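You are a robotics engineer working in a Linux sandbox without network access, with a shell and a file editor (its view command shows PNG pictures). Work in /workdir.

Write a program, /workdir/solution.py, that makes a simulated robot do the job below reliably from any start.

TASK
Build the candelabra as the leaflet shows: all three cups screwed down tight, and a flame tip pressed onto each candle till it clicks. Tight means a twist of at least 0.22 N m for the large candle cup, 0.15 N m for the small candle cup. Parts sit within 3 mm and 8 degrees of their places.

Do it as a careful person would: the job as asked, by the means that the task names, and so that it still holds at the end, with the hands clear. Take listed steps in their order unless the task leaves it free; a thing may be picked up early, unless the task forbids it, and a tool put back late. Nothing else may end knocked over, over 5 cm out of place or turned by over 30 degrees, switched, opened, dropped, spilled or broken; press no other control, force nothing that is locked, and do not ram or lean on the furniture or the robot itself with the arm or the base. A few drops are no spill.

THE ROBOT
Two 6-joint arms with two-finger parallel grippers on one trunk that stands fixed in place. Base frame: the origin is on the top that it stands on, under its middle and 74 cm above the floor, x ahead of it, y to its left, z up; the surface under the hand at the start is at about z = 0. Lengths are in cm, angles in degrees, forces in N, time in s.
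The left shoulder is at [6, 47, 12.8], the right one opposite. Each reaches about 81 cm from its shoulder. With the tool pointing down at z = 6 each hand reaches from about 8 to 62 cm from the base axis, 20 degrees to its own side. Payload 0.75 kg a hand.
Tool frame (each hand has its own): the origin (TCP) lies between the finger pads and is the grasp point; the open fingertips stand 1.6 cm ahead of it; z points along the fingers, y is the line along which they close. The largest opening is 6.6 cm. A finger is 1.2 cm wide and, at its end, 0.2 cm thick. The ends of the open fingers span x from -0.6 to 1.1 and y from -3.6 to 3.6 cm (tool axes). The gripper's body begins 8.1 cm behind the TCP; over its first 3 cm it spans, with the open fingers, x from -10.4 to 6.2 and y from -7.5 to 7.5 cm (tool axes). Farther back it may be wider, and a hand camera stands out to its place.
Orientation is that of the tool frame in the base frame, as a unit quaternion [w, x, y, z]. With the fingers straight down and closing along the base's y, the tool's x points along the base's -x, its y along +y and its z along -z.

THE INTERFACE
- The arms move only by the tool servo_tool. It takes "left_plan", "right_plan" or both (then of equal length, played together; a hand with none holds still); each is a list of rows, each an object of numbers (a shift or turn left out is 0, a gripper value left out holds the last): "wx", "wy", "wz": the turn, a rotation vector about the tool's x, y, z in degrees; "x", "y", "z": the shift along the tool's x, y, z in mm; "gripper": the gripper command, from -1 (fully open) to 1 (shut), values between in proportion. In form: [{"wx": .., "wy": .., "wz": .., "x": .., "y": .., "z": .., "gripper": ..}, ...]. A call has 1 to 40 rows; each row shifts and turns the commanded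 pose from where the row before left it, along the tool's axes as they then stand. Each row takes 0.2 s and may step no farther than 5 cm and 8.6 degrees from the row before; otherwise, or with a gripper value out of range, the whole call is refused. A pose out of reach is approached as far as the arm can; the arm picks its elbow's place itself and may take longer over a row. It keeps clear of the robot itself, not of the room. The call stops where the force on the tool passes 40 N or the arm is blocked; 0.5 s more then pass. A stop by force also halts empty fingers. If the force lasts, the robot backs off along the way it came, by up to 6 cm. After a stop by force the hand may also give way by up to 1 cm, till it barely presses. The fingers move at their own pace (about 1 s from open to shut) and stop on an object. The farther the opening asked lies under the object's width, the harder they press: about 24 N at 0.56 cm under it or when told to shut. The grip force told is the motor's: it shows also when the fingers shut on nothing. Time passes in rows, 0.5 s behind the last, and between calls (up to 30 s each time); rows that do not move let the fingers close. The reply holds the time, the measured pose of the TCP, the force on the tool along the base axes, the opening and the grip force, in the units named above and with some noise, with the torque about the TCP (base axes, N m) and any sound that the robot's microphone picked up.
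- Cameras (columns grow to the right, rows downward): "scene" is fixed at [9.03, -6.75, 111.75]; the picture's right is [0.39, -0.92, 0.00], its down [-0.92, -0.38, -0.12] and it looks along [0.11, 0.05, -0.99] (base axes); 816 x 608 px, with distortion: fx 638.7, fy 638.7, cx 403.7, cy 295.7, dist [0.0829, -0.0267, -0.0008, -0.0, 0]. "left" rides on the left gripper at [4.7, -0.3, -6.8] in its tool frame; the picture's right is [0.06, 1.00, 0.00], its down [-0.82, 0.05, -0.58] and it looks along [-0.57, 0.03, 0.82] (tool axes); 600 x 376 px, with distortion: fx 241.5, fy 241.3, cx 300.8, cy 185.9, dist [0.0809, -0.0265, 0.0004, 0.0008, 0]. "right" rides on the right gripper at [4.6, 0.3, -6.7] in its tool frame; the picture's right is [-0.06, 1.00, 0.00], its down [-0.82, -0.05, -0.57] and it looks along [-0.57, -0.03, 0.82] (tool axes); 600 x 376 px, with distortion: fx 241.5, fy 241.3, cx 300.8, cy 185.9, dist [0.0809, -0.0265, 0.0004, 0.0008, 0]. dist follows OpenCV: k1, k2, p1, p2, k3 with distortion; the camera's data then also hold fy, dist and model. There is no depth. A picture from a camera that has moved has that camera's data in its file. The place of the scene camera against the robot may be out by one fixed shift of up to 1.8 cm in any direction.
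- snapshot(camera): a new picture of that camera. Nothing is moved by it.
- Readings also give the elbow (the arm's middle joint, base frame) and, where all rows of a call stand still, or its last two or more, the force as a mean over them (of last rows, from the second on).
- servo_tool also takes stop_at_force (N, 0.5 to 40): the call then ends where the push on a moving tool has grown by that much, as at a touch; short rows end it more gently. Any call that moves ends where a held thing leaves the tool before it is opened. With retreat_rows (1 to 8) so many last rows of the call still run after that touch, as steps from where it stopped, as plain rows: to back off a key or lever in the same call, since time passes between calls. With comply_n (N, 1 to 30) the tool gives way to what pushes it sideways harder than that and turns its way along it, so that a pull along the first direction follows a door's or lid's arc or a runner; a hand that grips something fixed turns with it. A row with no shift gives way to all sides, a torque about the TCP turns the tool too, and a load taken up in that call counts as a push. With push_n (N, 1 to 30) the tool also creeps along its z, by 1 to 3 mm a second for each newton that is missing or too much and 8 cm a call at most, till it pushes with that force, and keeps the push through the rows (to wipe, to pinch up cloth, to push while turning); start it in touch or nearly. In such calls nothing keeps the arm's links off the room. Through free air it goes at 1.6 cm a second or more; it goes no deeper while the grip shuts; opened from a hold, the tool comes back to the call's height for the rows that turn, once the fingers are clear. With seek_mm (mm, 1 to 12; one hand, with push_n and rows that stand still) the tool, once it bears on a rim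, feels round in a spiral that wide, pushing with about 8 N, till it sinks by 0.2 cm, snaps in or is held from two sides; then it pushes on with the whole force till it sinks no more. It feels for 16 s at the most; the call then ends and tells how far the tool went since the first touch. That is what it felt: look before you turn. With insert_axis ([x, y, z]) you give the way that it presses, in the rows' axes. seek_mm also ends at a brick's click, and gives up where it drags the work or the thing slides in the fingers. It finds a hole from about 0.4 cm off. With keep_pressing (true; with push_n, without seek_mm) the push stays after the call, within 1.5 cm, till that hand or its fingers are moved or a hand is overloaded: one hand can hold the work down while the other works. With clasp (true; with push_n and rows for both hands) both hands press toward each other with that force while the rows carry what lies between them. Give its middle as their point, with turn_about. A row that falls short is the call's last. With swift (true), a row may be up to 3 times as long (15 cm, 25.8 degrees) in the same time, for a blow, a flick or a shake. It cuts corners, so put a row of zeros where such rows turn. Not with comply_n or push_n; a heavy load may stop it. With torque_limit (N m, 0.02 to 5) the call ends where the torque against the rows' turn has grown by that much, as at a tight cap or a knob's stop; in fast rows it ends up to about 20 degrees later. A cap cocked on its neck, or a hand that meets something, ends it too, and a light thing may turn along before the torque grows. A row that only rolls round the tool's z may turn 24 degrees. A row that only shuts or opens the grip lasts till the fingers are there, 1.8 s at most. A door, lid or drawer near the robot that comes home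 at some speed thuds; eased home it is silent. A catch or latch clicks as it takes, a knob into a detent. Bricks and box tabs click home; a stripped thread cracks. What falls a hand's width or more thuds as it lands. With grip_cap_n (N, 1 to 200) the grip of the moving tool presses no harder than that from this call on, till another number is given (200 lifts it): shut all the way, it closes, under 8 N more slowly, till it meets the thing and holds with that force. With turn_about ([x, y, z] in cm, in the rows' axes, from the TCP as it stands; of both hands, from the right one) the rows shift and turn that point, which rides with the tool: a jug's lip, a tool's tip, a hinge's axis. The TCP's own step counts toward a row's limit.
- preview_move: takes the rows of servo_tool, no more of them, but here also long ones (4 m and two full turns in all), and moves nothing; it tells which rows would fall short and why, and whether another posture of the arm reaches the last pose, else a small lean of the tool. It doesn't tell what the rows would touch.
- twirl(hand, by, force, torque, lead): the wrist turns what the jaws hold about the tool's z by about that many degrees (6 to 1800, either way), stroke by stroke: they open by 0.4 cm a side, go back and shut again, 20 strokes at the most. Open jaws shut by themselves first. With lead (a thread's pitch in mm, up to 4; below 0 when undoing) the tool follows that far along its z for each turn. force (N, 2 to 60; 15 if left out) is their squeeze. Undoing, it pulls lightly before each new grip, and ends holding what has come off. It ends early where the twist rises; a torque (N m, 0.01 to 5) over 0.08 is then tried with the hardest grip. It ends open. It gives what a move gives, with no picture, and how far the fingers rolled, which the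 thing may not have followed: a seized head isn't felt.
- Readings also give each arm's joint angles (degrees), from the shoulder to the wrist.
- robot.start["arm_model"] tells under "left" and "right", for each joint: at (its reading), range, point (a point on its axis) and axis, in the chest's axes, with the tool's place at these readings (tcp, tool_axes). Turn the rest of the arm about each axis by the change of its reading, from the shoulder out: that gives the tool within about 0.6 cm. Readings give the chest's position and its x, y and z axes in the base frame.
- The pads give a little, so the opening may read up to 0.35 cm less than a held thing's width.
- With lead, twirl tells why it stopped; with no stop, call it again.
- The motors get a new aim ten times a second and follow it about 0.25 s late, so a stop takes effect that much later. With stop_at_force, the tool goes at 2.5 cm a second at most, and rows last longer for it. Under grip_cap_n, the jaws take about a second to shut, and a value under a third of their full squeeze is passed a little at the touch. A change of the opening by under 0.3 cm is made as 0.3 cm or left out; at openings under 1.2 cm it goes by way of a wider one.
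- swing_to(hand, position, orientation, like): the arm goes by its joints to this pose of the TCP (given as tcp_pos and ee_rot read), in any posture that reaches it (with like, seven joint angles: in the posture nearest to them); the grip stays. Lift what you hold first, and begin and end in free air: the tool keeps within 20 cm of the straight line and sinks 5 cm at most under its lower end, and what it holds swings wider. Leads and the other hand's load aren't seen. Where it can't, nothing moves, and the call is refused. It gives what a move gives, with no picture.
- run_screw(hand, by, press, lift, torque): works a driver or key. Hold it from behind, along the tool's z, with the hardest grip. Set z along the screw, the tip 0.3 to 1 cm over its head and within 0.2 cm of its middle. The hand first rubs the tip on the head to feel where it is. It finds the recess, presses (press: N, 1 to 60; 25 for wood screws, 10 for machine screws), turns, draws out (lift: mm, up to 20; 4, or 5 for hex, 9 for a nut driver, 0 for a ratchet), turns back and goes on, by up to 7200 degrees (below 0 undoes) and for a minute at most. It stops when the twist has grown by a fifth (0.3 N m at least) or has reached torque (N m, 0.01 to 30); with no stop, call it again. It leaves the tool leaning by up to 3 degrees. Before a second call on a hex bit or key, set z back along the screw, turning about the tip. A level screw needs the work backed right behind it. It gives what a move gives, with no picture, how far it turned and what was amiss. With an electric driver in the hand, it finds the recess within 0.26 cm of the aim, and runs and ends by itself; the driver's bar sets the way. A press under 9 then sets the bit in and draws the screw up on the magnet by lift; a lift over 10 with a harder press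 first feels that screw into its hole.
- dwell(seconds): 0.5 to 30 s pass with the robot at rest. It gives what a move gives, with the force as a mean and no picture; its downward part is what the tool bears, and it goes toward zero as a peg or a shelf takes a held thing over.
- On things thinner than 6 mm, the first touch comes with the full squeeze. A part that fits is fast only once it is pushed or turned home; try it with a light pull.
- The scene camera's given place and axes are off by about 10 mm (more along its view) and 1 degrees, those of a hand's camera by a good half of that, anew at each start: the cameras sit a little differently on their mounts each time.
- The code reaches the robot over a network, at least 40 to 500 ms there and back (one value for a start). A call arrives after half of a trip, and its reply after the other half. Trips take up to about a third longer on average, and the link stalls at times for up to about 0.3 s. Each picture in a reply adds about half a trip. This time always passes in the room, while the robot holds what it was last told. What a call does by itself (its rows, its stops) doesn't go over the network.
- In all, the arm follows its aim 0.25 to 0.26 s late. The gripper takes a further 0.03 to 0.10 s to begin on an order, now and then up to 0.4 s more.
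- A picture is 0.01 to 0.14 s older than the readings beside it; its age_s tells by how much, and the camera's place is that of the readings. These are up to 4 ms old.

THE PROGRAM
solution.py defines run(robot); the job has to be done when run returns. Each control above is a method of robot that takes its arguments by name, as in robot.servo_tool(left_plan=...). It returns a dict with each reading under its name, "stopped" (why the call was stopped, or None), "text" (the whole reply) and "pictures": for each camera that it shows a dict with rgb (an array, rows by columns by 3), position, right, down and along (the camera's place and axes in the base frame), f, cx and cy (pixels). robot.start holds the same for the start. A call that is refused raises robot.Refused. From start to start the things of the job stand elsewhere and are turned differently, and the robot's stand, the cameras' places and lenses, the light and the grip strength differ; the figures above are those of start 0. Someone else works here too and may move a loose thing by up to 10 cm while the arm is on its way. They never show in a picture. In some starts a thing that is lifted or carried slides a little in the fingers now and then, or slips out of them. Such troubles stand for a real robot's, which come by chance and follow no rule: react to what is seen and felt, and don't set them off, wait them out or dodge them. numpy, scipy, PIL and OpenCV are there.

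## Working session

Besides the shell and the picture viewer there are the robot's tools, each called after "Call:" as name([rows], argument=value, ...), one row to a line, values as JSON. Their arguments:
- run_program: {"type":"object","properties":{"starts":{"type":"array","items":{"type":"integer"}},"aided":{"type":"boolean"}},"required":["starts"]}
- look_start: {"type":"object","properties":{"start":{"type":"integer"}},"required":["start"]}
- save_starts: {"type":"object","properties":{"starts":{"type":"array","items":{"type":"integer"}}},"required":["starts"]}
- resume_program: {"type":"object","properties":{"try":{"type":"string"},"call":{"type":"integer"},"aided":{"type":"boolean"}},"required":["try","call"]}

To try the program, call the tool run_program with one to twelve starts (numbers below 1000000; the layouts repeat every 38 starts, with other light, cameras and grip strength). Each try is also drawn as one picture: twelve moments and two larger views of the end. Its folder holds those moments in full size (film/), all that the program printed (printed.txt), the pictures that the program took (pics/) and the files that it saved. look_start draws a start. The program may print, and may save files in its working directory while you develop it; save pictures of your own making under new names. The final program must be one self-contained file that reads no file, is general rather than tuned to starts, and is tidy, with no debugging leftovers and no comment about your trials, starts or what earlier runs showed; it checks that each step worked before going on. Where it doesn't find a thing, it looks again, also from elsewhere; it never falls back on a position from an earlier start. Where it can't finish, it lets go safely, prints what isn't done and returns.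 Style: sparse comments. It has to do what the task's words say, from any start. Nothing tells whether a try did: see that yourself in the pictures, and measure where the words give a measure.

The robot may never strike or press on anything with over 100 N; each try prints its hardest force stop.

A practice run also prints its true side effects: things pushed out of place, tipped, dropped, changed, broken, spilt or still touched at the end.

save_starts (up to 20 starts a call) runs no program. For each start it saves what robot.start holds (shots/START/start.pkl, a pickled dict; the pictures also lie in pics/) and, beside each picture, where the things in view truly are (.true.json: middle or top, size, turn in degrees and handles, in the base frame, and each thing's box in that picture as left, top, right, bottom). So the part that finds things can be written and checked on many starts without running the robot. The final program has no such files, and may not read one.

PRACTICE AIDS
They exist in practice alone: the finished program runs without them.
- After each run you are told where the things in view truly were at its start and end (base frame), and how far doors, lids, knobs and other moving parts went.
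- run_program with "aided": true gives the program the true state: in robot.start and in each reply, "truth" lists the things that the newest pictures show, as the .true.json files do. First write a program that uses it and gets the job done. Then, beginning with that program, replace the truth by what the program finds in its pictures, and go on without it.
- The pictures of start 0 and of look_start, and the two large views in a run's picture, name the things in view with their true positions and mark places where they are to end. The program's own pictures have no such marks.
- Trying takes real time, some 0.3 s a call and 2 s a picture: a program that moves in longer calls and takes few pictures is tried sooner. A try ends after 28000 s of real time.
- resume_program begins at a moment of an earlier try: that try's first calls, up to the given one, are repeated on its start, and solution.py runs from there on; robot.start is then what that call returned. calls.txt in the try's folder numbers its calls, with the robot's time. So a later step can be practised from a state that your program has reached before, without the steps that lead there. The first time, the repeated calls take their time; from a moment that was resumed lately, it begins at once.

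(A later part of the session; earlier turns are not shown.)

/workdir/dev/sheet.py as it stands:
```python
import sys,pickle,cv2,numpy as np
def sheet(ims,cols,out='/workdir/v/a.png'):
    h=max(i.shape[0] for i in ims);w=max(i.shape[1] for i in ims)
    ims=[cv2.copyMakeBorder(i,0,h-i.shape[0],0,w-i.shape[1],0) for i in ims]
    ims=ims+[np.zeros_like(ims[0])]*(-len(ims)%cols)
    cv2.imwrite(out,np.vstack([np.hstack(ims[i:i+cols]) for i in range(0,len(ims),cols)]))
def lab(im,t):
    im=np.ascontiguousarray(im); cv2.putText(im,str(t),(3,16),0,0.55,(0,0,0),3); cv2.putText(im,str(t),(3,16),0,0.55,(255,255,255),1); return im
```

Call:
run_program(starts=[304,305,306,307,308,309,310,311,312,313,314,315])

```text
start 304: the program ran to its end; ended at 2383 s after 1705 calls; force stops 0; side effects: none; picture: runs/057_start304/film.png
truly, at the start (base frame, cm): candelabra foot middle [37.0, -4.0, 9.9], turned -66.0 degrees; vase column middle [18.1, -0.9, 2.4], turned -39.0 degrees; column bead middle [27.0, -16.4, 1.0], turned 101.0 degrees; arm hub middle [56.7, 20.8, 1.4], turned -80.0 degrees; upper column middle [24.4, -38.9, 2.8], turned -108.0 degrees; large drip pan middle [34.4, -29.2, 2.6], turned -91.0 degrees; candle arm middle [48.7, 13.8, 0.7], turned -94.0 degrees; small drip pan middle [34.2, -37.7, 2.6], turned -91.0 degrees; candle arm middle [19.9, 35.9, 0.7], turned 65.0 degrees; small drip pan middle [34.5, -20.7, 2.6], turned -91.0 degrees; battery candle middle [49.2, -39.4, 3.4], turned 47.0 degrees; battery candle middle [40.4, -51.0, 3.4], turned -83.0 degrees; battery candle middle [27.2, -22.8, 3.4], turned 81.0 degrees; large candle cup middle [34.5, 39.2, 1.7], turned -61.0 degrees; small candle cup middle [23.2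, -8.4, 1.7], turned 72.0 degrees; small candle cup middle [47.3, -49.4, 1.7], turned -144.0 degrees
truly, at the end (base frame, cm): candelabra foot middle [22.0, -9.9, 9.9], turned 22.0 degrees; vase column middle [21.9, -9.8, 5.4], turned -39.0 degrees; column bead middle [22.0, -9.8, 8.8], turned -138.0 degrees; arm hub middle [22.0, -9.8, 11.2], turned -176.0 degrees; large drip pan middle [22.0, -9.9, 18.7], turned 172.0 degrees; candle arm middle [16.9, -10.2, 13.5], turned -176.0 degrees; small drip pan middle [13.9, -10.4, 15.8], turned -133.0 degrees; candle arm middle [27.1, -9.4, 13.5], turned 4.0 degrees; small drip pan middle [30.1, -9.2, 15.8], turned -131.0 degrees; battery candle middle [13.9, -10.4, 20.7], turned -22.0 degrees; battery candle middle [30.1, -9.2, 20.7], turned -139.0 degrees; battery candle middle [21.9, -9.9, 23.6], turned 98.0 degrees; large candle cup middle [22.0, -9.9, 20.3], turned -105.0 degrees; small candle cup middle [30.1, -9.2, 17.4], turned -163.0 degrees; small candle cup middle [13.9, -10.4, 17.4], turned -29.0 degrees; flame tip middle [21.9, -9.9, 27.9], turned 150.0 degrees
Trouble: the small cup is not where it was.
The candelabra is built.

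start 305: the program ran to its end; ended at 2263 s after 1590 calls; force stops 0; side effects: none; picture: runs/057_start305/film.png
truly, at the start (base frame, cm): candelabra foot middle [20.3, 17.1, 9.9], turned -38.0 degrees; vase column middle [34.8, 6.8, 2.4], turned 163.0 degrees; column bead middle [37.4, -5.3, 1.0], turned 92.0 degrees; arm hub middle [26.3, 30.7, 1.4], turned -95.0 degrees; upper column middle [28.1, -6.1, 2.8], turned 28.0 degrees; large drip pan middle [33.5, -27.4, 2.6], turned -99.0 degrees; candle arm middle [47.7, 21.1, 0.7], turned -92.0 degrees; small drip pan middle [32.2, -35.8, 2.6], turned -99.0 degrees; candle arm middle [31.4, 38.8, 0.7], turned -126.0 degrees; small drip pan middle [34.9, -19.0, 2.6], turned -99.0 degrees; battery candle middle [20.8, -45.3, 3.4], turned -49.0 degrees; battery candle middle [18.9, -4.0, 3.4], turned 133.0 degrees; battery candle middle [43.8, -9.8, 3.4], turned -94.0 degrees; large candle cup middle [18.6, 34.3, 1.7], turned -178.0 degrees; small candle cup middle [16.4, -36.4, 1.7], turned -132.0 degrees; small candle cup middle [40.1, -48.6, 1.7], turned 87.0 degrees
truly, at the end (base frame, cm): candelabra foot middle [22.6, 8.2, 9.9], turned -33.0 degrees; vase column middle [22.6, 8.2, 5.4], turned 175.0 degrees; arm hub middle [22.5, 8.1, 11.2], turned -172.0 degrees; large drip pan middle [22.6, 8.1, 18.7], turned 61.0 degrees; candle arm middle [17.5, 7.5, 13.5], turned -172.0 degrees; small drip pan middle [14.6, 7.1, 15.8], turned -33.0 degrees; candle arm middle [27.6, 8.8, 13.5], turned 8.0 degrees; small drip pan middle [30.5, 9.2, 15.8], turned 57.0 degrees; battery candle middle [22.6, 8.2, 23.6], turned -155.0 degrees; battery candle middle [14.4, 7.1, 20.7],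 turned 154.0 degrees; battery candle middle [30.6, 9.2, 20.7], turned 4.0 degrees; large candle cup middle [22.6, 8.2, 20.3], turned 165.0 degrees; small candle cup middle [14.5, 7.1, 17.4], turned -78.0 degrees; small candle cup middle [30.6, 9.2, 17.4], turned -42.0 degrees; flame tip middle [14.4, 7.1, 25.0], turned -145.0 degrees; flame tip middle [30.7, 9.2, 25.0], turned -128.0 degrees
Trouble: the large cup is not where it was.
The candelabra is built.

start 306: the program ran to its end; ended at 3005 s after 1608 calls; force stops 0; side effects: none; picture: runs/057_start306/film.png
truly, at the start (base frame, cm): candelabra foot middle [14.8, -7.6, 9.9], turned -176.0 degrees; vase column middle [27.0, -11.8, 2.4], turned 134.0 degrees; column bead middle [38.4, -9.0, 1.0], turned 131.0 degrees; arm hub middle [10.4, 22.7, 1.4], turned -119.0 degrees; upper column middle [20.9, -44.5, 2.8], turned 85.0 degrees; large drip pan middle [35.1, -36.0, 2.6], turned -90.0 degrees; candle arm middle [43.6, 27.7, 0.7], turned -165.0 degrees; small drip pan middle [35.1, -44.5, 2.6], turned -90.0 degrees; candle arm middle [21.9, 17.2, 0.7], turned 175.0 degrees; small drip pan middle [35.1, -27.5, 2.6], turned -90.0 degrees; battery candle middle [38.6, -16.0, 3.4], turned 138.0 degrees; battery candle middle [25.0, -38.3, 3.4], turned -30.0 degrees; battery candle middle [43.9, -12.8, 3.4], turned 167.0 degrees; large candle cup middle [53.5, 16.0, 1.7], turned 145.0 degrees; small candle cup middle [28.0, -20.5, 1.7], turned 47.0 degrees; small candle cup middle [52.3, -49.9, 1.7], turned 146.0 degrees
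truly, at the end (base frame, cm): candelabra foot middle [23.6, -10.5, 9.9], turned 175.0 degrees; vase column middle [23.7, -10.5, 5.4], turned 27.0 degrees; column bead middle [23.6, -10.6, 8.8], turned 93.0 degrees; arm hub middle [23.7, -10.5, 11.2], turned -172.0 degrees; large drip pan middle [23.6, -10.6, 18.7], turned 133.0 degrees; candle arm middle [28.7, -9.7, 13.5], turned 8.0 degrees; small drip pan middle [15.6, -11.6, 15.8], turned -156.0 degrees; candle arm middle [18.6, -11.2, 13.5], turned -172.0 degrees; small drip pan middle [31.7, -9.4, 15.8], turned 52.0 degrees; battery candle middle [23.6, -10.5, 23.6], turned 132.0 degrees; battery candle middle [15.6, -11.6, 20.7], turned 141.0 degrees; battery candle middle [31.8, -9.3, 20.7], turned -156.0 degrees; large candle cup middle [23.6, -10.5, 20.3], turned 68.0 degrees; small candle cup middle [31.7, -9.3, 17.4], turned -87.0 degrees; small candle cup middle [15.6, -11.6, 17.4], turned 126.0 degrees; flame tip middle [31.9, -9.3, 25.0], turned 174.0 degrees
Trouble: the candelabra is not where it was.
Trouble: the small cup is not where it was.
Trouble: the candelabra is not where it was.
The candelabra is built.

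start 307: the program ran to its end; ended at 2045 s after 1483 calls; force stops 0; side effects: none; picture: runs/057_start307/film.png
truly, at the start (base frame, cm): candelabra foot middle [28.1, -9.5, 9.9], turned -89.0 degrees; vase column middle [46.2, -2.4, 2.4], turned -44.0 degrees; column bead middle [43.7, -13.8, 1.0], turned 19.0 degrees; arm hub middle [12.9, -9.8, 1.4], turned -123.0 degrees; upper column middle [45.0, -23.1, 2.8], turned 72.0 degrees; large drip pan middle [32.4, -37.5, 2.6], turned -95.0 degrees; candle arm middle [16.8, 26.8, 0.7], turned -7.0 degrees; small drip pan middle [31.7, -45.9, 2.6], turned -95.0 degrees; candle arm middle [44.5, 14.9, 0.7], turned -79.0 degrees; small drip pan middle [33.1, -29.0, 2.6], turned -95.0 degrees; battery candle middle [35.2, -56.5, 3.4], turned -46.0 degrees; battery candle middle [31.3, -19.6, 3.4], turned 119.0 degrees; battery candle middle [23.7, -29.3, 3.4], turned 180.0 degrees; large candle cup middle [11.0, -1.2, 1.7], turned -34.0 degrees; small candle cup middle [8.4, -25.9, 1.7], turned -161.0 degrees; small candle cup middle [46.0, -40.5, 1.7], turned -85.0 degrees
truly, at the end (base frame, cm): candelabra foot middle [22.5, -10.7, 9.9], turned -93.0 degrees; vase column middle [22.5, -10.7, 5.4], turned -168.0 degrees; column bead middle [22.5, -10.7, 8.8], turned -142.0 degrees; arm hub middle [22.4, -10.7, 11.2], turned -176.0 degrees; upper column middle [22.5, -10.7, 15.4], turned 108.0 degrees; large drip pan middle [22.4, -10.7, 18.7], turned 93.0 degrees; candle arm middle [17.4, -11.0, 13.5], turned -176.0 degrees; small drip pan middle [14.3, -11.3, 15.8], turned 44.0 degrees; candle arm middle [27.5, -10.3, 13.5], turned 4.0 degrees; small drip pan middle [30.4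, -10.0, 15.8], turned -105.0 degrees; battery candle middle [14.3, -11.3, 20.7], turned -179.0 degrees; battery candle middle [22.5, -10.7, 23.6], turned 141.0 degrees; battery candle middle [30.6, -10.1, 20.7], turned -90.0 degrees; large candle cup middle [22.5, -10.7, 20.3], turned -39.0 degrees; small candle cup middle [30.5, -10.1, 17.4], turned -110.0 degrees; small candle cup middle [14.4, -11.3, 17.4], turned -53.0 degrees
The candelabra is built.

start 308: the program ran to its end; ended at 2455 s after 1538 calls; force stops 0; side effects: none; picture: runs/057_start308/film.png
truly, at the start (base frame, cm): candelabra foot middle [16.3, -2.3, 9.9], turned -22.0 degrees; vase column middle [48.1, 1.2, 2.4], turned -134.0 degrees; column bead middle [32.2, -4.3, 1.0], turned -144.0 degrees; arm hub middle [34.6, 3.3, 1.4], turned -12.0 degrees; upper column middle [4.2, -21.0, 2.8], turned 3.0 degrees; large drip pan middle [35.3, -20.8, 2.6], turned -92.0 degrees; candle arm middle [63.4, 30.3, 0.7], turned -151.0 degrees; small drip pan middle [35.0, -29.3, 2.6], turned -92.0 degrees; candle arm middle [12.3, 15.2, 0.7], turned -4.0 degrees; small drip pan middle [35.6, -12.4, 2.6], turned -92.0 degrees; battery candle middle [49.5, -24.4, 3.4], turned 163.0 degrees; battery candle middle [17.8, -20.4, 3.4], turned 10.0 degrees; battery candle middle [24.9, -38.8, 3.4], turned 63.0 degrees; large candle cup middle [48.2, 9.4, 1.7], turned -90.0 degrees; small candle cup middle [16.8, -39.3, 1.7], turned 70.0 degrees; small candle cup middle [44.0, -38.4, 1.7], turned 112.0 degrees
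truly, at the end (base frame, cm): candelabra foot middle [23.3, 6.7, 9.9], turned -8.0 degrees; vase column middle [23.2, 6.7, 5.4], turned -18.0 degrees; arm hub middle [23.2, 6.7, 11.2], turned 11.0 degrees; upper column middle [23.2, 6.7, 15.4], turned 118.0 degrees; large drip pan middle [23.2, 6.7, 18.7], turned 112.0 degrees; candle arm middle [28.2, 7.7, 13.5], turned 11.0 degrees; small drip pan middle [15.3, 5.1, 15.8], turned -114.0 degrees; candle arm middle [18.2, 5.7, 13.5], turned -169.0 degrees; small drip pan middle [31.1, 8.2, 15.8], turned 22.0 degrees; battery candle middle [23.3, 6.7, 23.6], turned 147.0 degrees; battery candle middle [31.2, 8.3, 20.7], turned -117.0 degrees; battery candle middle [15.2, 5.2, 20.7], turned 11.0 degrees; large candle cup middle [23.3, 6.7, 20.3], turned 44.0 degrees; small candle cup middle [15.3, 5.2, 17.4], turned 116.0 degrees; small candle cup middle [31.2, 8.2, 17.4], turned -15.0 degrees; flame tip middle [15.1, 5.2, 25.0], turned -133.0 degrees
The candelabra is built.

start 309: the program ran to its end; ended at 2538 s after 1655 calls; force stops 0; side effects: none; picture: runs/057_start309/film.png
truly, at the start (base frame, cm): candelabra foot middle [42.9, -9.4, 9.9], turned 63.0 degrees; vase column middle [26.6, 30.5, 2.4], turned -127.0 degrees; column bead middle [33.2, -23.4, 1.0], turned 71.0 degrees; arm hub middle [13.0, -17.0, 1.4], turned -178.0 degrees; upper column middle [13.2, -34.7, 2.8], turned 34.0 degrees; large drip pan middle [32.2, -40.8, 2.6], turned -85.0 degrees; candle arm middle [22.4, 7.3, 0.7], turned 14.0 degrees; small drip pan middle [32.9, -49.3, 2.6], turned -85.0 degrees; candle arm middle [42.6, 32.8, 0.7], turned 174.0 degrees; small drip pan middle [31.5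, -32.4, 2.6], turned -85.0 degrees; battery candle middle [45.6, -46.7, 3.4], turned 109.0 degrees; battery candle middle [24.5, -36.4, 3.4], turned -21.0 degrees; battery candle middle [30.6, -11.5, 3.4], turned 36.0 degrees; large candle cup middle [11.8, 9.1, 1.7], turned 137.0 degrees; small candle cup middle [17.0, -9.2, 1.7], turned 67.0 degrees; small candle cup middle [46.2, -39.3, 1.7], turned -2.0 degrees
truly, at the end (base frame, cm): candelabra foot middle [20.6, 9.6, 9.9], turned 94.0 degrees; arm hub middle [20.5, 9.5, 11.2], turned -165.0 degrees; large drip pan middle [20.5, 9.5, 18.7], turned 92.0 degrees; candle arm middle [15.6, 8.2, 13.5], turned -165.0 degrees; small drip pan middle [12.8, 7.4, 15.8], turned -99.0 degrees; candle arm middle [25.4, 10.8, 13.5], turned 15.0 degrees; small drip pan middle [28.3, 11.6, 15.8], turned -179.0 degrees; battery candle middle [12.6, 7.4, 20.7], turned 49.0 degrees; battery candle middle [20.5, 9.6, 23.6], turned 128.0 degrees; battery candle middle [28.4, 11.6, 20.7], turned -52.0 degrees; large candle cup middle [20.6, 9.6, 20.3], turned 107.0 degrees; small candle cup middle [12.7, 7.4, 17.4], turned 96.0 degrees; small candle cup middle [28.3, 11.6, 17.4], turned -149.0 degrees; flame tip middle [12.6, 7.4, 25.0], turned -59.0 degrees; flame tip middle [20.5, 9.6, 27.9], turned -92.0 degrees; flame tip middle [28.5, 11.7, 25.0], turned -39.0 degrees
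Trouble: the vase slipped in the fingers.
The candelabra is built.

start 310: the program ran to its end; ended at 2541 s after 1656 calls; force stops 0; side effects: none; picture: runs/057_start310/film.png
truly, at the start (base frame, cm): candelabra foot middle [22.1, 0.2, 9.9], turned 133.0 degrees; vase column middle [39.3, -7.4, 2.4], turned -94.0 degrees; column bead middle [49.7, -6.8, 1.0], turned -18.0 degrees; arm hub middle [9.5, 15.8, 1.4], turned -85.0 degrees; upper column middle [12.6, -22.0, 2.8], turned 169.0 degrees; large drip pan middle [35.1, -26.0, 2.6], turned -90.0 degrees; candle arm middle [45.0, 3.6, 0.7], turned 29.0 degrees; small drip pan middle [35.1, -34.5, 2.6], turned -90.0 degrees; candle arm middle [52.3, 28.7, 0.7], turned 144.0 degrees; small drip pan middle [35.1, -17.5, 2.6], turned -90.0 degrees; battery candle middle [26.7, -34.1, 3.4], turned -97.0 degrees; battery candle middle [49.7, -18.5, 3.4], turned -64.0 degrees; battery candle middle [9.0, -29.2, 3.4], turned 62.0 degrees; large candle cup middle [17.9, 21.9, 1.7], turned 13.0 degrees; small candle cup middle [50.7, -40.9, 1.7], turned -94.0 degrees; small candle cup middle [22.3, -18.8, 1.7], turned -80.0 degrees
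truly, at the end (base frame, cm): candelabra foot middle [23.7, -9.2, 9.9], turned 138.0 degrees; vase column middle [23.7, -9.1, 5.4], turned -128.0 degrees; column bead middle [23.6, -9.1, 8.8], turned 75.0 degrees; arm hub middle [23.7, -9.1, 11.2], turned 18.0 degrees; upper column middle [23.6, -9.1, 15.4], turned -73.0 degrees; large drip pan middle [23.7, -9.1, 18.7], turned 119.0 degrees; candle arm middle [18.9, -10.7, 13.5], turned -162.0 degrees; small drip pan middle [16.1, -11.6, 15.8], turned 155.0 degrees; candle arm middle [28.5, -7.5, 13.5], turned 18.0 degrees; small drip pan middle [31.4, -6.5, 15.8], turned 81.0 degrees; battery candle middle [16.0, -11.6, 20.7], turned 57.0 degrees; battery candle middle [23.7, -9.1, 23.6], turned 42.0 degrees; battery candle middle [31.4, -6.5, 20.7], turned -146.0 degrees; large candle cup middle [23.7, -9.2, 20.3], turned 15.0 degrees; small candle cup middle [16.0, -11.6, 17.4], turned -29.0 degrees; small candle cup middle [31.4, -6.6, 17.4], turned 132.0 degrees
Trouble: the right hand lost its load.
Trouble: the right hand lost its load.
The candelabra is built.

start 311: the program ran to its end; ended at 2496 s after 1709 calls; force stops 1, the hardest at 40 N; side effects: none; picture: runs/057_start311/film.png
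truly, at the start (base frame, cm): candelabra foot middle [43.0, 3.4, 9.9], turned -88.0 degrees; vase column middle [11.1, 18.4, 2.4], turned 141.0 degrees; column bead middle [37.3, -49.4, 1.0], turned 65.0 degrees; arm hub middle [22.7, 10.7, 1.4], turned -157.0 degrees; upper column middle [47.3, -34.9, 2.8], turned -10.0 degrees; large drip pan middle [33.5, -23.9, 2.6], turned -87.0 degrees; candle arm middle [17.2, 28.2, 0.7], turned 28.0 degrees; small drip pan middle [33.9, -32.4, 2.6], turned -87.0 degrees; candle arm middle [32.8, 0.0, 0.7], turned 130.0 degrees; small drip pan middle [33.2, -15.4, 2.6], turned -87.0 degrees; battery candle middle [48.6, -15.9, 3.4], turned 49.0 degrees; battery candle middle [19.6, -36.8, 3.4], turned 138.0 degrees; battery candle middle [24.5, -12.6, 3.4], turned 168.0 degrees; large candle cup middle [28.2, 25.5, 1.7], turned -48.0 degrees; small candle cup middle [9.3, -6.6, 1.7], turned 33.0 degrees; small candle cup middle [33.5, -40.2, 1.7], turned -17.0 degrees
truly, at the end (base frame, cm): candelabra foot middle [23.3, -9.7, 9.9], turned -131.0 degrees; vase column middle [23.3, -9.6, 5.4], turned 4.0 degrees; column bead middle [23.3, -9.6, 8.8], turned 180.0 degrees; arm hub middle [23.3, -9.7, 11.2], turned -170.0 degrees; upper column middle [23.4, -9.7, 15.4], turned -110.0 degrees; large drip pan middle [23.3, -9.8, 18.7], turned 145.0 degrees; candle arm middle [28.3, -8.8, 13.5], turned 10.0 degrees; small drip pan middle [15.3, -10.9, 15.8], turned 128.0 degrees; candle arm middle [18.2, -10.5, 13.5], turned -170.0 degrees; small drip pan middle [31.3, -8.3, 15.8], turned -93.0 degrees; battery candle middle [31.3, -8.3, 20.7], turned 116.0 degrees; battery candle middle [15.2, -11.0, 20.7], turned -30.0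 degrees; battery candle middle [23.3, -9.7, 23.6], turned -172.0 degrees; large candle cup middle [23.3, -9.7, 20.3], turned 171.0 degrees; small candle cup middle [31.3, -8.3, 17.4], turned 72.0 degrees; small candle cup middle [15.3, -11.0, 17.4], turned -126.0 degrees
Trouble: the hand met something.
Trouble: the arm is not yet home.
The candelabra is built.

start 312: the program ran to its end; ended at 2475 s after 1531 calls; force stops 0; side effects: none; picture: runs/057_start312/film.png
truly, at the start (base frame, cm): candelabra foot middle [18.8, 8.4, 9.9], turned 105.0 degrees; vase column middle [46.9, 6.1, 2.4], turned -137.0 degrees; column bead middle [23.6, -15.4, 1.0], turned -38.0 degrees; arm hub middle [14.3, 30.8, 1.4], turned -47.0 degrees; upper column middle [46.6, -0.2, 2.8], turned -55.0 degrees; large drip pan middle [39.6, -27.1, 2.6], turned -70.0 degrees; candle arm middle [26.8, 30.2, 0.7], turned 166.0 degrees; small drip pan middle [42.5, -35.1, 2.6], turned -70.0 degrees; candle arm middle [42.2, 46.1, 0.7], turned 12.0 degrees; small drip pan middle [36.7, -19.1, 2.6], turned -70.0 degrees; battery candle middle [49.3, 18.2, 3.4], turned 41.0 degrees; battery candle middle [38.5, -9.5, 3.4], turned -131.0 degrees; battery candle middle [17.1, -35.3, 3.4], turned -61.0 degrees; large candle cup middle [25.5, 22.6, 1.7], turned -178.0 degrees; small candle cup middle [23.7, -9.1, 1.7], turned -33.0 degrees; small candle cup middle [38.6, -45.4, 1.7], turned -7.0 degrees
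truly, at the end (base frame, cm): candelabra foot middle [23.5, 7.1, 9.9], turned 109.0 degrees; vase column middle [23.5, 7.1, 5.4], turned 84.0 degrees; arm hub middle [23.4, 7.1, 11.2], turned -168.0 degrees; upper column middle [23.5, 7.0, 15.4], turned -76.0 degrees; large drip pan middle [23.6, 7.0, 18.7], turned 15.0 degrees; candle arm middle [18.5, 6.0, 13.5], turned -168.0 degrees; small drip pan middle [15.5, 5.4, 15.8], turned 136.0 degrees; candle arm middle [28.4, 8.2, 13.5], turned 12.0 degrees; small drip pan middle [31.3, 8.7, 15.8], turned 29.0 degrees; battery candle middle [31.4, 8.8, 20.7], turned -34.0 degrees; battery candle middle [23.5, 7.1, 23.6], turned -34.0 degrees; battery candle middle [15.5, 5.4, 20.7], turned 174.0 degrees; large candle cup middle [23.5, 7.1, 20.3], turned -4.0 degrees; small candle cup middle [15.5, 5.4, 17.4], turned 70.0 degrees; small candle cup middle [31.4, 8.8, 17.4], turned 92.0 degrees; flame tip middle [15.4, 5.5, 25.0], turned -139.0 degrees
The candelabra is built.

start 313: the program ran to its end; ended at 2590 s after 1531 calls; force stops 0; side effects: none; picture: runs/057_start313/film.png
truly, at the start (base frame, cm): candelabra foot middle [37.8, -0.6, 9.9], turned 82.0 degrees; column bead middle [51.5, -37.1, 1.0], turned -170.0 degrees; arm hub middle [17.7, 27.7, 1.4], turned 16.0 degrees; upper column middle [18.1, -28.2, 2.8], turned 152.0 degrees; large drip pan middle [35.1, -26.0, 2.6], turned -90.0 degrees; candle arm middle [24.2, 4.0, 0.7], turned 29.0 degrees; small drip pan middle [35.1, -34.5, 2.6], turned -90.0 degrees; candle arm middle [28.3, 25.4, 0.7], turned 92.0 degrees; small drip pan middle [35.1, -17.5, 2.6], turned -90.0 degrees; battery candle middle [20.0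, -35.3, 3.4], turned -69.0 degrees; battery candle middle [22.4, -15.0, 3.4], turned -14.0 degrees; battery candle middle [20.2, -21.7, 3.4], turned -142.0 degrees; large candle cup middle [27.6, 33.9, 1.7], turned 125.0 degrees; small candle cup middle [26.1, -40.3, 1.7], turned 144.0 degrees; small candle cup middle [49.6, -27.9, 1.7], turned 113.0 degrees; flame tip middle [34.1, 31.5, 3.7], turned -90.0 degrees
truly, at the end (base frame, cm): candelabra foot middle [24.1, -9.3, 9.9], turned 64.0 degrees; vase column middle [24.1, -9.3, 5.4], turned -86.0 degrees; column bead middle [24.1, -9.3, 8.8], turned -140.0 degrees; arm hub middle [24.1, -9.3, 11.2], turned -167.0 degrees; upper column middle [24.1, -9.3, 15.4], turned -125.0 degrees; large drip pan middle [24.1, -9.3, 18.7], turned -20.0 degrees; candle arm middle [19.1, -10.4, 13.5], turned -167.0 degrees; small drip pan middle [16.1, -11.1, 15.8], turned -123.0 degrees; candle arm middle [29.0, -8.2, 13.5], turned 13.0 degrees; small drip pan middle [32.0, -7.5, 15.8], turned -108.0 degrees; battery candle middle [16.1, -11.1, 20.7], turned 153.0 degrees; battery candle middle [24.1, -9.4, 23.6], turned 69.0 degrees; battery candle middle [32.0, -7.5, 20.7], turned -141.0 degrees; large candle cup middle [24.1, -9.3, 20.3], turned -149.0 degrees; small candle cup middle [32.0, -7.5, 17.4], turned -177.0 degrees; small candle cup middle [16.1, -11.1, 17.4], turned 174.0 degrees
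The candelabra is built.

start 314: the program ran to its end; ended at 3670 s after 2120 calls; force stops 0; side effects: none; picture: runs/057_start314/film.png
truly, at the start (base frame, cm): candelabra foot middle [34.4, -5.1, 9.9], turned -179.0 degrees; vase column middle [31.1, 7.7, 2.4], turned -1.0 degrees; column bead middle [16.7, -31.1, 1.0], turned 113.0 degrees; arm hub middle [10.6, 22.3, 1.4], turned 166.0 degrees; upper column middle [13.0, 2.9, 2.8], turned -71.0 degrees; large drip pan middle [30.1, -26.0, 2.6], turned -90.0 degrees; candle arm middle [44.3, 38.8, 1.5], turned 63.0 degrees; small drip pan middle [30.1, -34.5, 2.6], turned -90.0 degrees; candle arm middle [42.2, 13.5, 0.7], turned -100.0 degrees; small drip pan middle [30.1, -17.5, 2.6], turned -90.0 degrees; battery candle middle [42.2, -16.0, 3.4], turned -168.0 degrees; battery candle middle [22.3, -26.5, 3.4], turned -90.0 degrees; battery candle middle [18.9, -5.6, 3.4], turned -32.0 degrees; large candle cup middle [8.6, -5.0, 1.7], turned 38.0 degrees; small candle cup middle [46.3, -25.7, 1.7], turned -14.0 degrees; small candle cup middle [10.1, -30.4, 1.7], turned 75.0 degrees
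truly, at the end (base frame, cm): candelabra foot middle [23.0, -7.5, 9.9], turned 179.0 degrees; vase column middle [23.0, -7.5, 5.4], turned 55.0 degrees; column bead middle [23.1, -7.6, 8.8], turned 129.0 degrees; arm hub middle [23.0, -7.5, 11.2], turned 31.0 degrees; upper column middle [23.0, -7.5, 15.4], turned -16.0 degrees; large drip pan middle [23.0, -7.6, 18.7], turned -172.0 degrees; candle arm middle [27.3, -4.8, 13.5], turned 31.0 degrees; small drip pan middle [16.1, -11.7, 15.8], turned -132.0 degrees; candle arm middle [18.6, -10.1, 13.5], turned -149.0 degrees; small drip pan middle [29.9, -3.2, 15.8], turned 132.0 degrees; battery candle middle [30.0, -3.3, 20.7], turned -94.0 degrees; battery candle middle [16.0, -11.7, 20.7], turned 164.0 degrees; battery candle middle [23.0, -7.5, 23.6], turned 161.0 degrees; large candle cup middle [23.0, -7.5, 20.3], turned -58.0 degrees; small candle cup middle [16.1, -11.7, 17.4], turned 68.0 degrees; small candle cup middle [29.9, -3.3, 17.4], turned -159.0 degrees
Trouble: the right hand lost its load.
Trouble: the peg does not go into its socket.
Trouble: the peg does not go into its socket.
Trouble: the hand is not where it should be.
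Trouble: the hand is not where it should be.
Trouble: the arm is not where it was.
Trouble: the candle is not where it was.
Trouble: the right arm finds no free way.
The candelabra is built.

start 315: the program ran to its end; ended at 2721 s after 1614 calls; force stops 0; side effects: none; picture: runs/057_start315/film.png
truly, at the start (base frame, cm): candelabra foot middle [12.9, -3.8, 9.9], turned 92.0 degrees; vase column middle [21.4, 7.4, 2.4], turned 21.0 degrees; column bead middle [30.1, -47.9, 1.0], turned -167.0 degrees; arm hub middle [44.1, 32.1, 1.4], turned 137.0 degrees; upper column middle [27.8, -1.6, 2.8], turned 70.0 degrees; large drip pan middle [35.3, -23.5, 2.6], turned -86.0 degrees; candle arm middle [14.3, 19.6, 0.7], turned 126.0 degrees; small drip pan middle [36.0, -32.0, 2.6], turned -86.0 degrees; candle arm middle [40.9, 20.9, 0.7], turned -70.0 degrees; small drip pan middle [34.7, -15.1, 2.6], turned -86.0 degrees; battery candle middle [16.9, -29.8, 3.4], turned 169.0 degrees; battery candle middle [10.2, -35.6, 3.4], turned 85.0 degrees; battery candle middle [39.0, -43.9, 3.4], turned 97.0 degrees; large candle cup middle [24.5, 42.2, 1.7], turned 128.0 degrees; small candle cup middle [25.2, -31.2, 1.7], turned 164.0 degrees; small candle cup middle [15.6, -17.3, 1.7], turned -124.0 degrees
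truly, at the end (base frame, cm): candelabra foot middle [22.7, -9.2, 9.9], turned 67.0 degrees; vase column middle [22.7, -9.1, 5.4], turned 132.0 degrees; arm hub middle [22.7, -9.1, 11.2], turned -162.0 degrees; large drip pan middle [22.7, -9.2, 18.7], turned -5.0 degrees; candle arm middle [17.9, -10.7, 13.5], turned -162.0 degrees; small drip pan middle [15.0, -11.7, 15.8], turned 38.0 degrees; candle arm middle [27.5, -7.5, 13.5], turned 18.0 degrees; small drip pan middle [30.3, -6.5, 15.8], turned -37.0 degrees; battery candle middle [30.5, -6.6, 20.7], turned 97.0 degrees; battery candle middle [22.7, -9.2, 23.6], turned -68.0 degrees; battery candle middle [15.0, -11.7, 20.7], turned 25.0 degrees; large candle cup middle [22.7, -9.2, 20.3], turned 64.0 degrees; small candle cup middle [15.0, -11.7, 17.4], turned 7.0 degrees; small candle cup middle [30.4, -6.6, 17.4], turned -148.0 degrees; flame tip middle [22.7, -9.2, 27.9], turned 28.0 degrees; flame tip middle [30.5, -6.5, 25.0], turned 8.0 degrees
The candelabra is built.
```

```bash
cd /workdir && ls runs/057_start304 runs/057_start304/film && python3 -c "
from PIL import Image
print(Image.open('runs/057_start304/film.png').size)
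import glob
for f in sorted(glob.glob('runs/057_start304/film/*')): print(f, Image.open(f).size if f.endswith(('png','jpg')) else '')"; ls runs/057_start304/pics | tail -6
```

```text
runs/057_start304:
calls.txt
film
film.png
pics
printed.txt
solution.py

runs/057_start304/film:
00_0s.png
01_49s.png
02_147s.png
03_227s.png
04_353s.png
05_540s.png
06_829s.png
07_1023s.png
08_1257s.png
09_1550s.png
10_2009s.png
11_2383s.png
(1280, 1000)
runs/057_start304/film/00_0s.png (640, 400)
runs/057_start304/film/01_49s.png (640, 400)
runs/057_start304/film/02_147s.png (640, 400)
runs/057_start304/film/03_227s.png (640, 400)
runs/057_start304/film/04_353s.png (640, 400)
runs/057_start304/film/05_540s.png (640, 400)
runs/057_start304/film/06_829s.png (640, 400)
runs/057_start304/film/07_1023s.png (640, 400)
runs/057_start304/film/08_1257s.png (640, 400)
runs/057_start304/film/09_1550s.png (640, 400)
runs/057_start304/film/10_2009s.png (640, 400)
runs/057_start304/film/11_2383s.png (640, 400)
984_right.json
984_right.png
995_right.json
995_right.png
998_right.json
998_right.png
```

View /workdir/runs/057_start314/film.png

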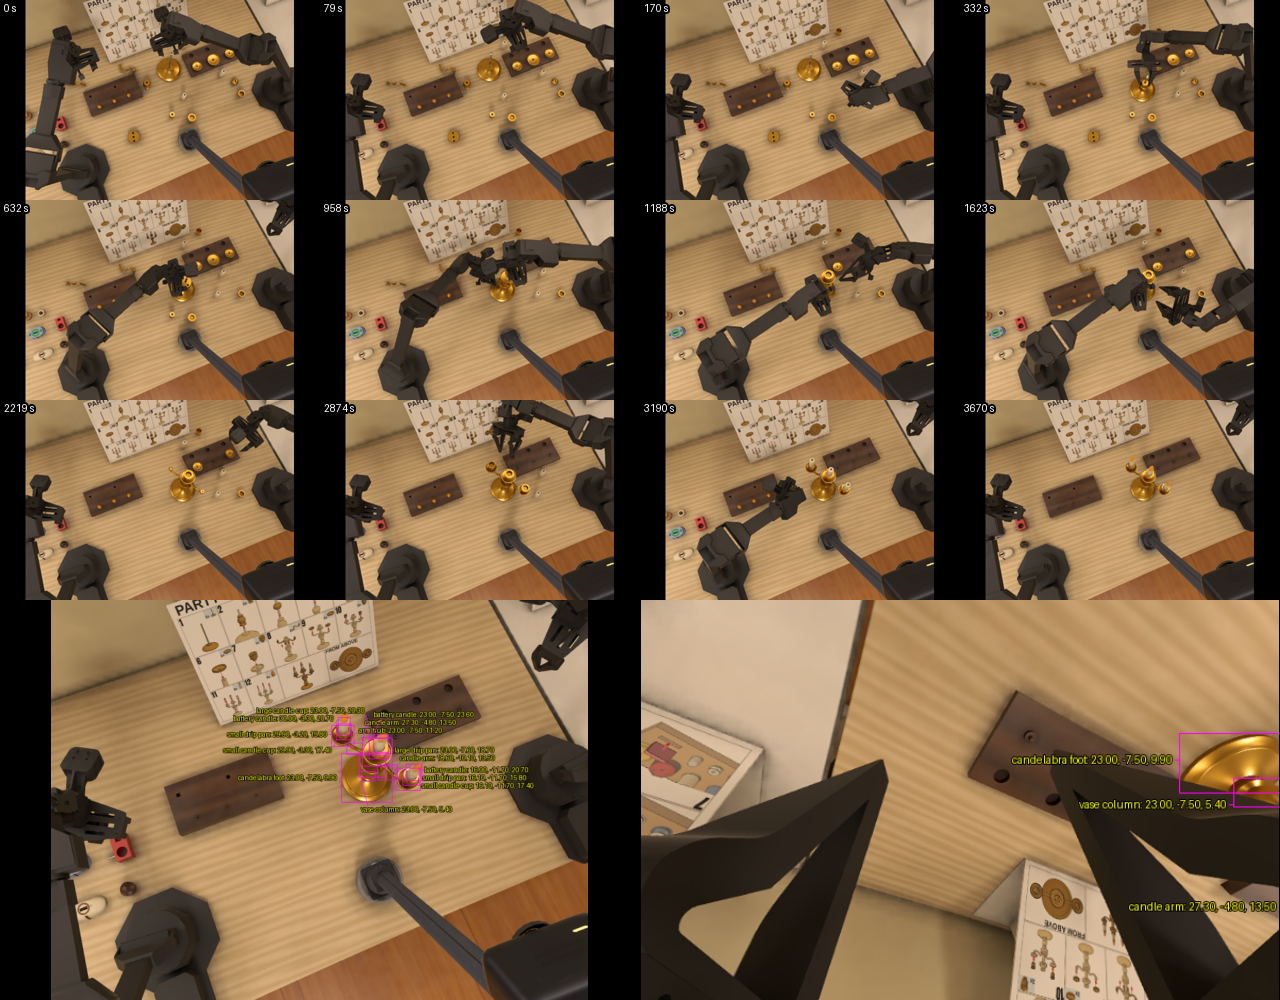

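```bash
cd /workdir && python3 - <<'EOF'
import glob,os,cv2,numpy as np
ims=[]
for n in range(304,316):
    fs=sorted(glob.glob(f'runs/057_start{n}/pics/*.png'),key=lambda f:int(os.path.basename(f).split('_')[0]))
    im=cv2.imread(fs[-1]); cv2.putText(im,f'{n} {os.path.basename(fs[-1])}',(5,20),0,.7,(0,255,0),2); ims.append(im)
cv2.imwrite('v/a.png',np.vstack([np.hstack(ims[i:i+3]) for i in range(0,12,3)]))
EOF
```

```text
(no output)
```

View /workdir/v/a.png

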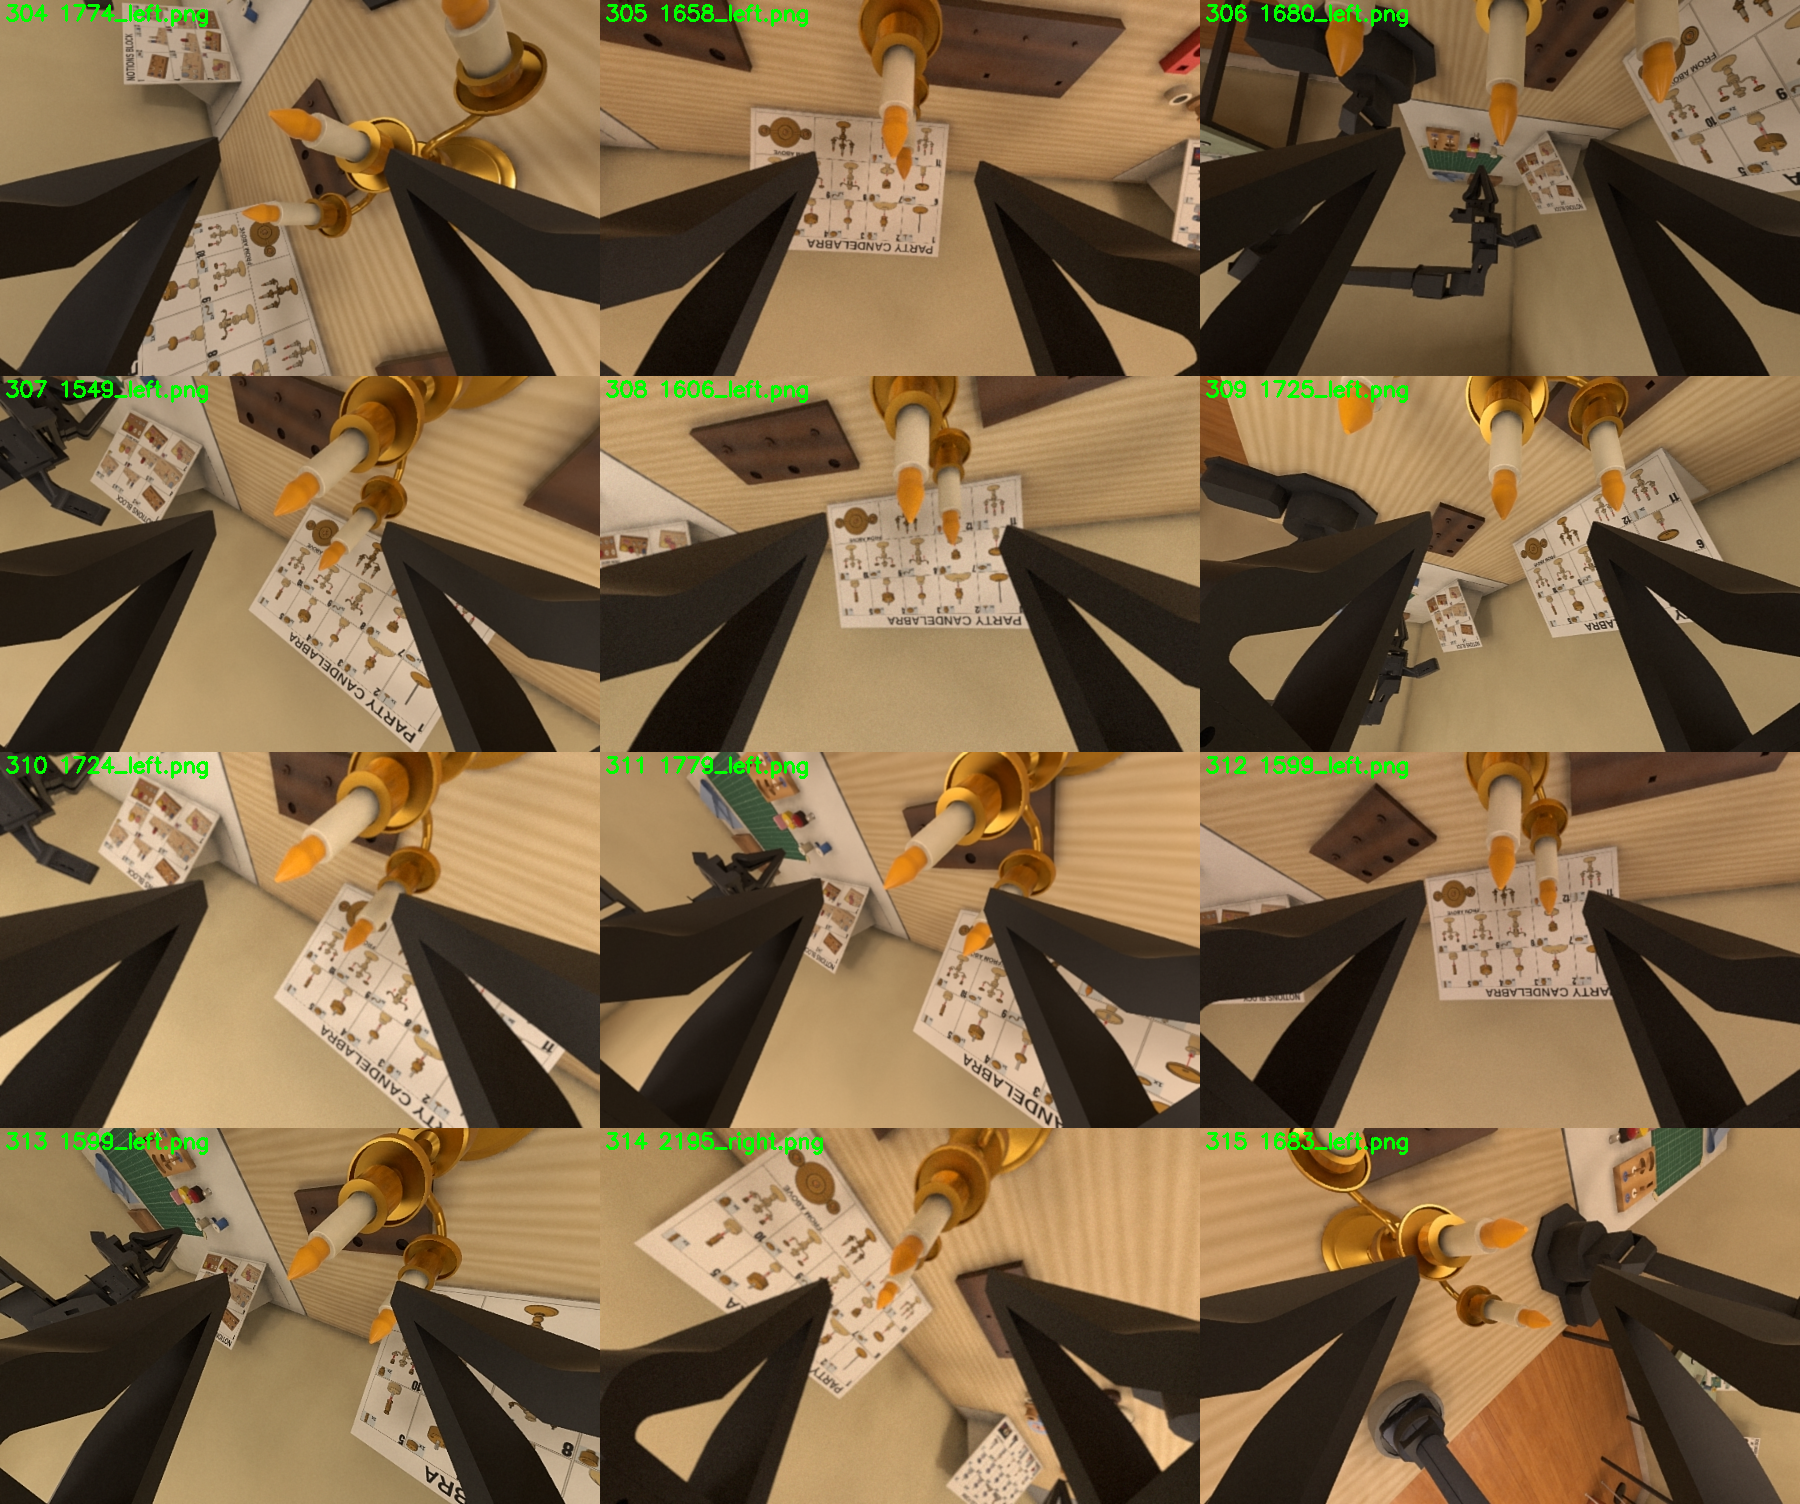

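```bash
cd /workdir && python3 - <<'EOF'
import glob,os,cv2,numpy as np
ims=[]
for n in range(304,316):
    f=sorted(glob.glob(f'runs/057_start{n}/film/*.png'))[-1]
    im=cv2.imread(f); h=cv2.cvtColor(im,cv2.COLOR_BGR2HSV)
    m=((h[...,1]>190)&(h[...,2]>110)&(h[...,0]>12)&(h[...,0]<28)).astype(np.float32)
    b=cv2.GaussianBlur(m,(0,0),20); b[300:]=0; y,x=np.unravel_index(b.argmax(),b.shape)
    x=int(np.clip(x,75,565)); y=int(np.clip(y-10,65,335))
    c=cv2.resize(im[y-65:y+65,x-75:x+75],None,fx=3,fy=3,interpolation=cv2.INTER_CUBIC); cv2.putText(c,str(n),(5,20),0,.7,(0,255,0),2); ims.append(c)
cv2.imwrite('v/a.png',np.vstack([np.hstack(ims[i:i+4]) for i in range(0,12,4)]))
EOF
```

```text
(no output)
```

View /workdir/v/a.png

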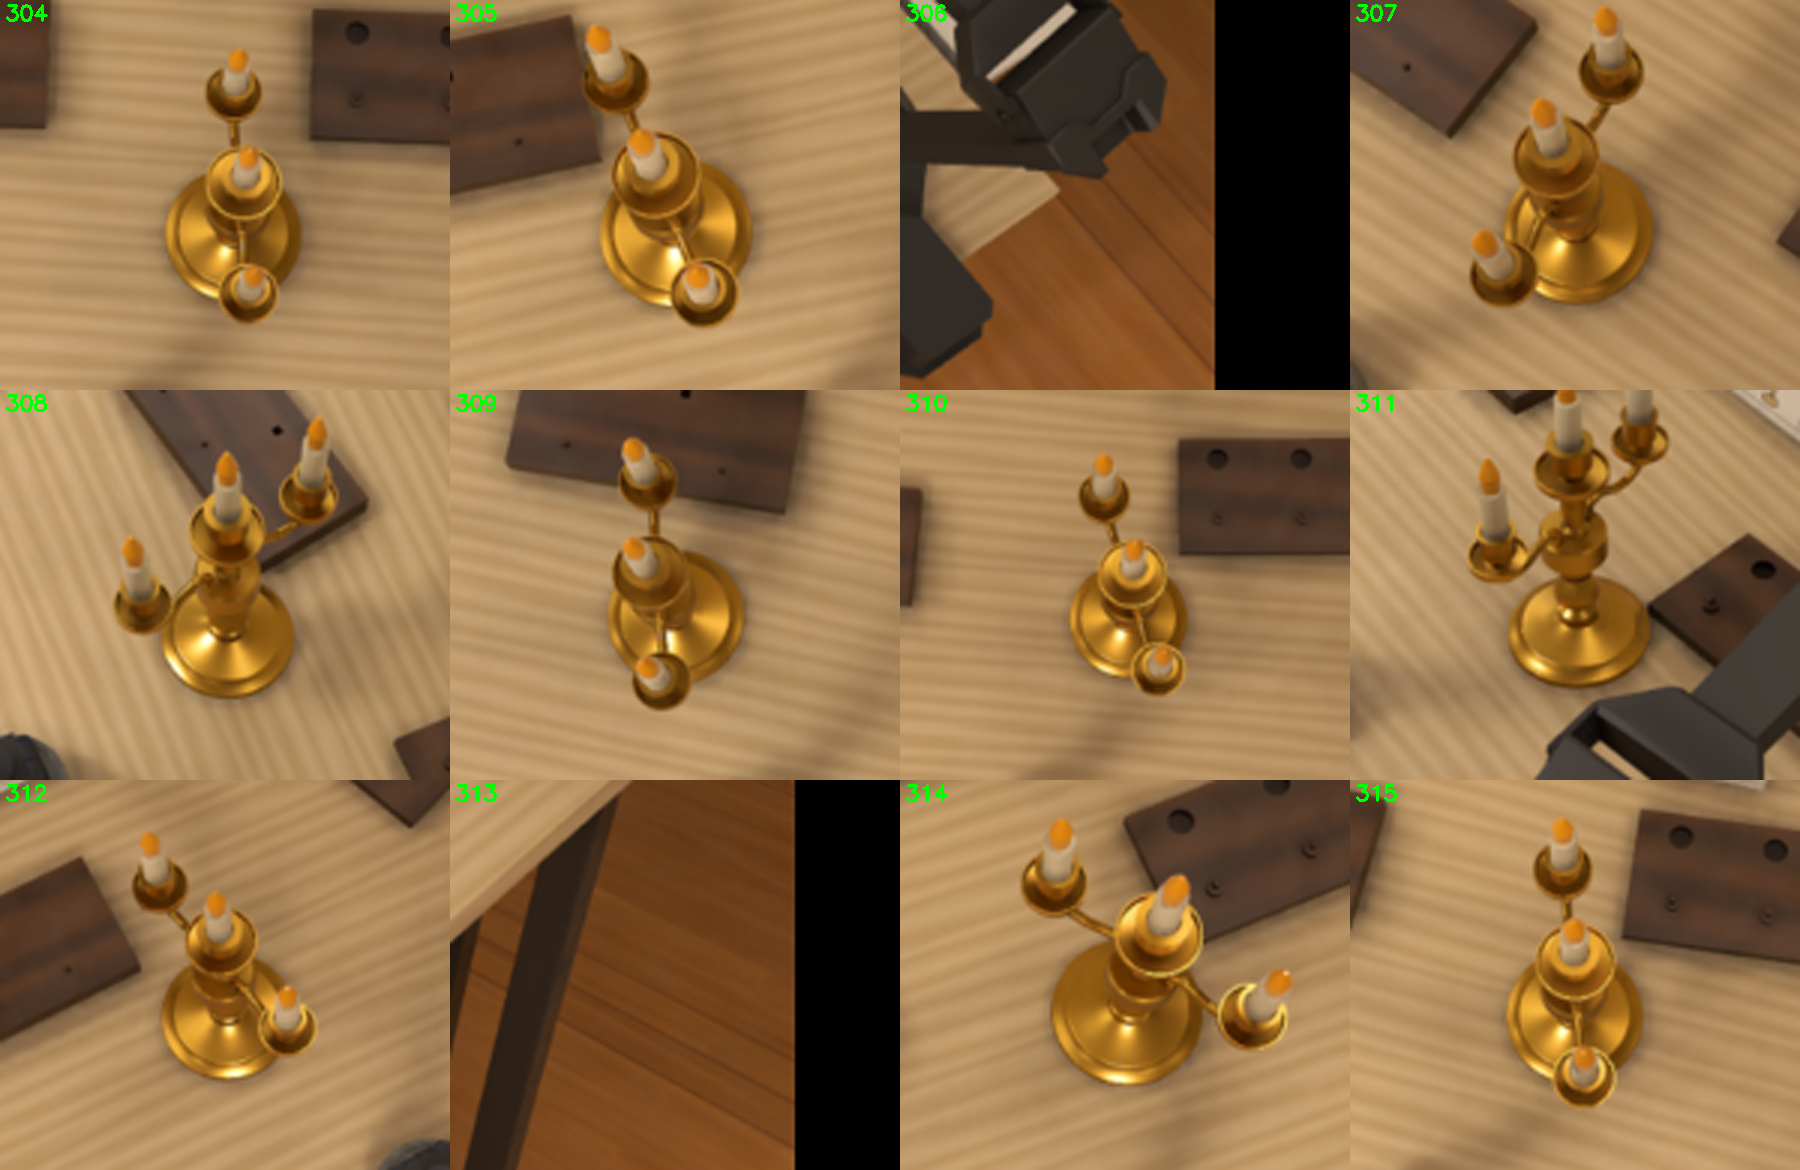

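```bash
cd /workdir && python3 - <<'EOF'
import glob,os,cv2,numpy as np
ims=[]
for n in (306,311,313):
    f=sorted(glob.glob(f'runs/057_start{n}/film/*.png'))[-1]
    im=cv2.resize(cv2.imread(f)[:300,150:550],None,fx=1.6,fy=1.6,interpolation=cv2.INTER_CUBIC); cv2.putText(im,str(n),(5,20),0,.7,(0,255,0),2); ims.append(im)
cv2.imwrite('v/a.png',np.hstack(ims))
EOF
cat dev/pics.py; head -5 runs/057_start314/calls.txt; grep -v "servo_tool$\|snapshot$" runs/057_start314/calls.txt | head -20;  grep -v "servo_tool$\|snapshot$" runs/057_start311/calls.txt | head; cat runs/057_start311/printed.txt
```

```text
import sys,glob; sys.path.insert(0,'/workdir/dev')
from sheet import *
run=sys.argv[1]; a,b=int(sys.argv[2]),int(sys.argv[3]); k=float(sys.argv[4]) if len(sys.argv)>4 else 1
fs=sorted([f for f in glob.glob(f'/workdir/runs/{run}/pics/*.png') if a<=int(f.split('/')[-1].split('_')[0])<=b],key=lambda f:int(f.split('/')[-1].split('_')[0]))
sheet([lab(cv2.resize(cv2.imread(f),None,fx=k,fy=k,interpolation=cv2.INTER_AREA),f.split('/')[-1]) for f in fs],int(3/k)); print(len(fs))
1 1.7 s servo_tool
2 3.8 s servo_tool
3 7.7 s servo_tool
4 12.3 s servo_tool
5 12.7 s snapshot
Trouble: the hand met something.
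Trouble: the arm is not yet home.
The candelabra is built.
```

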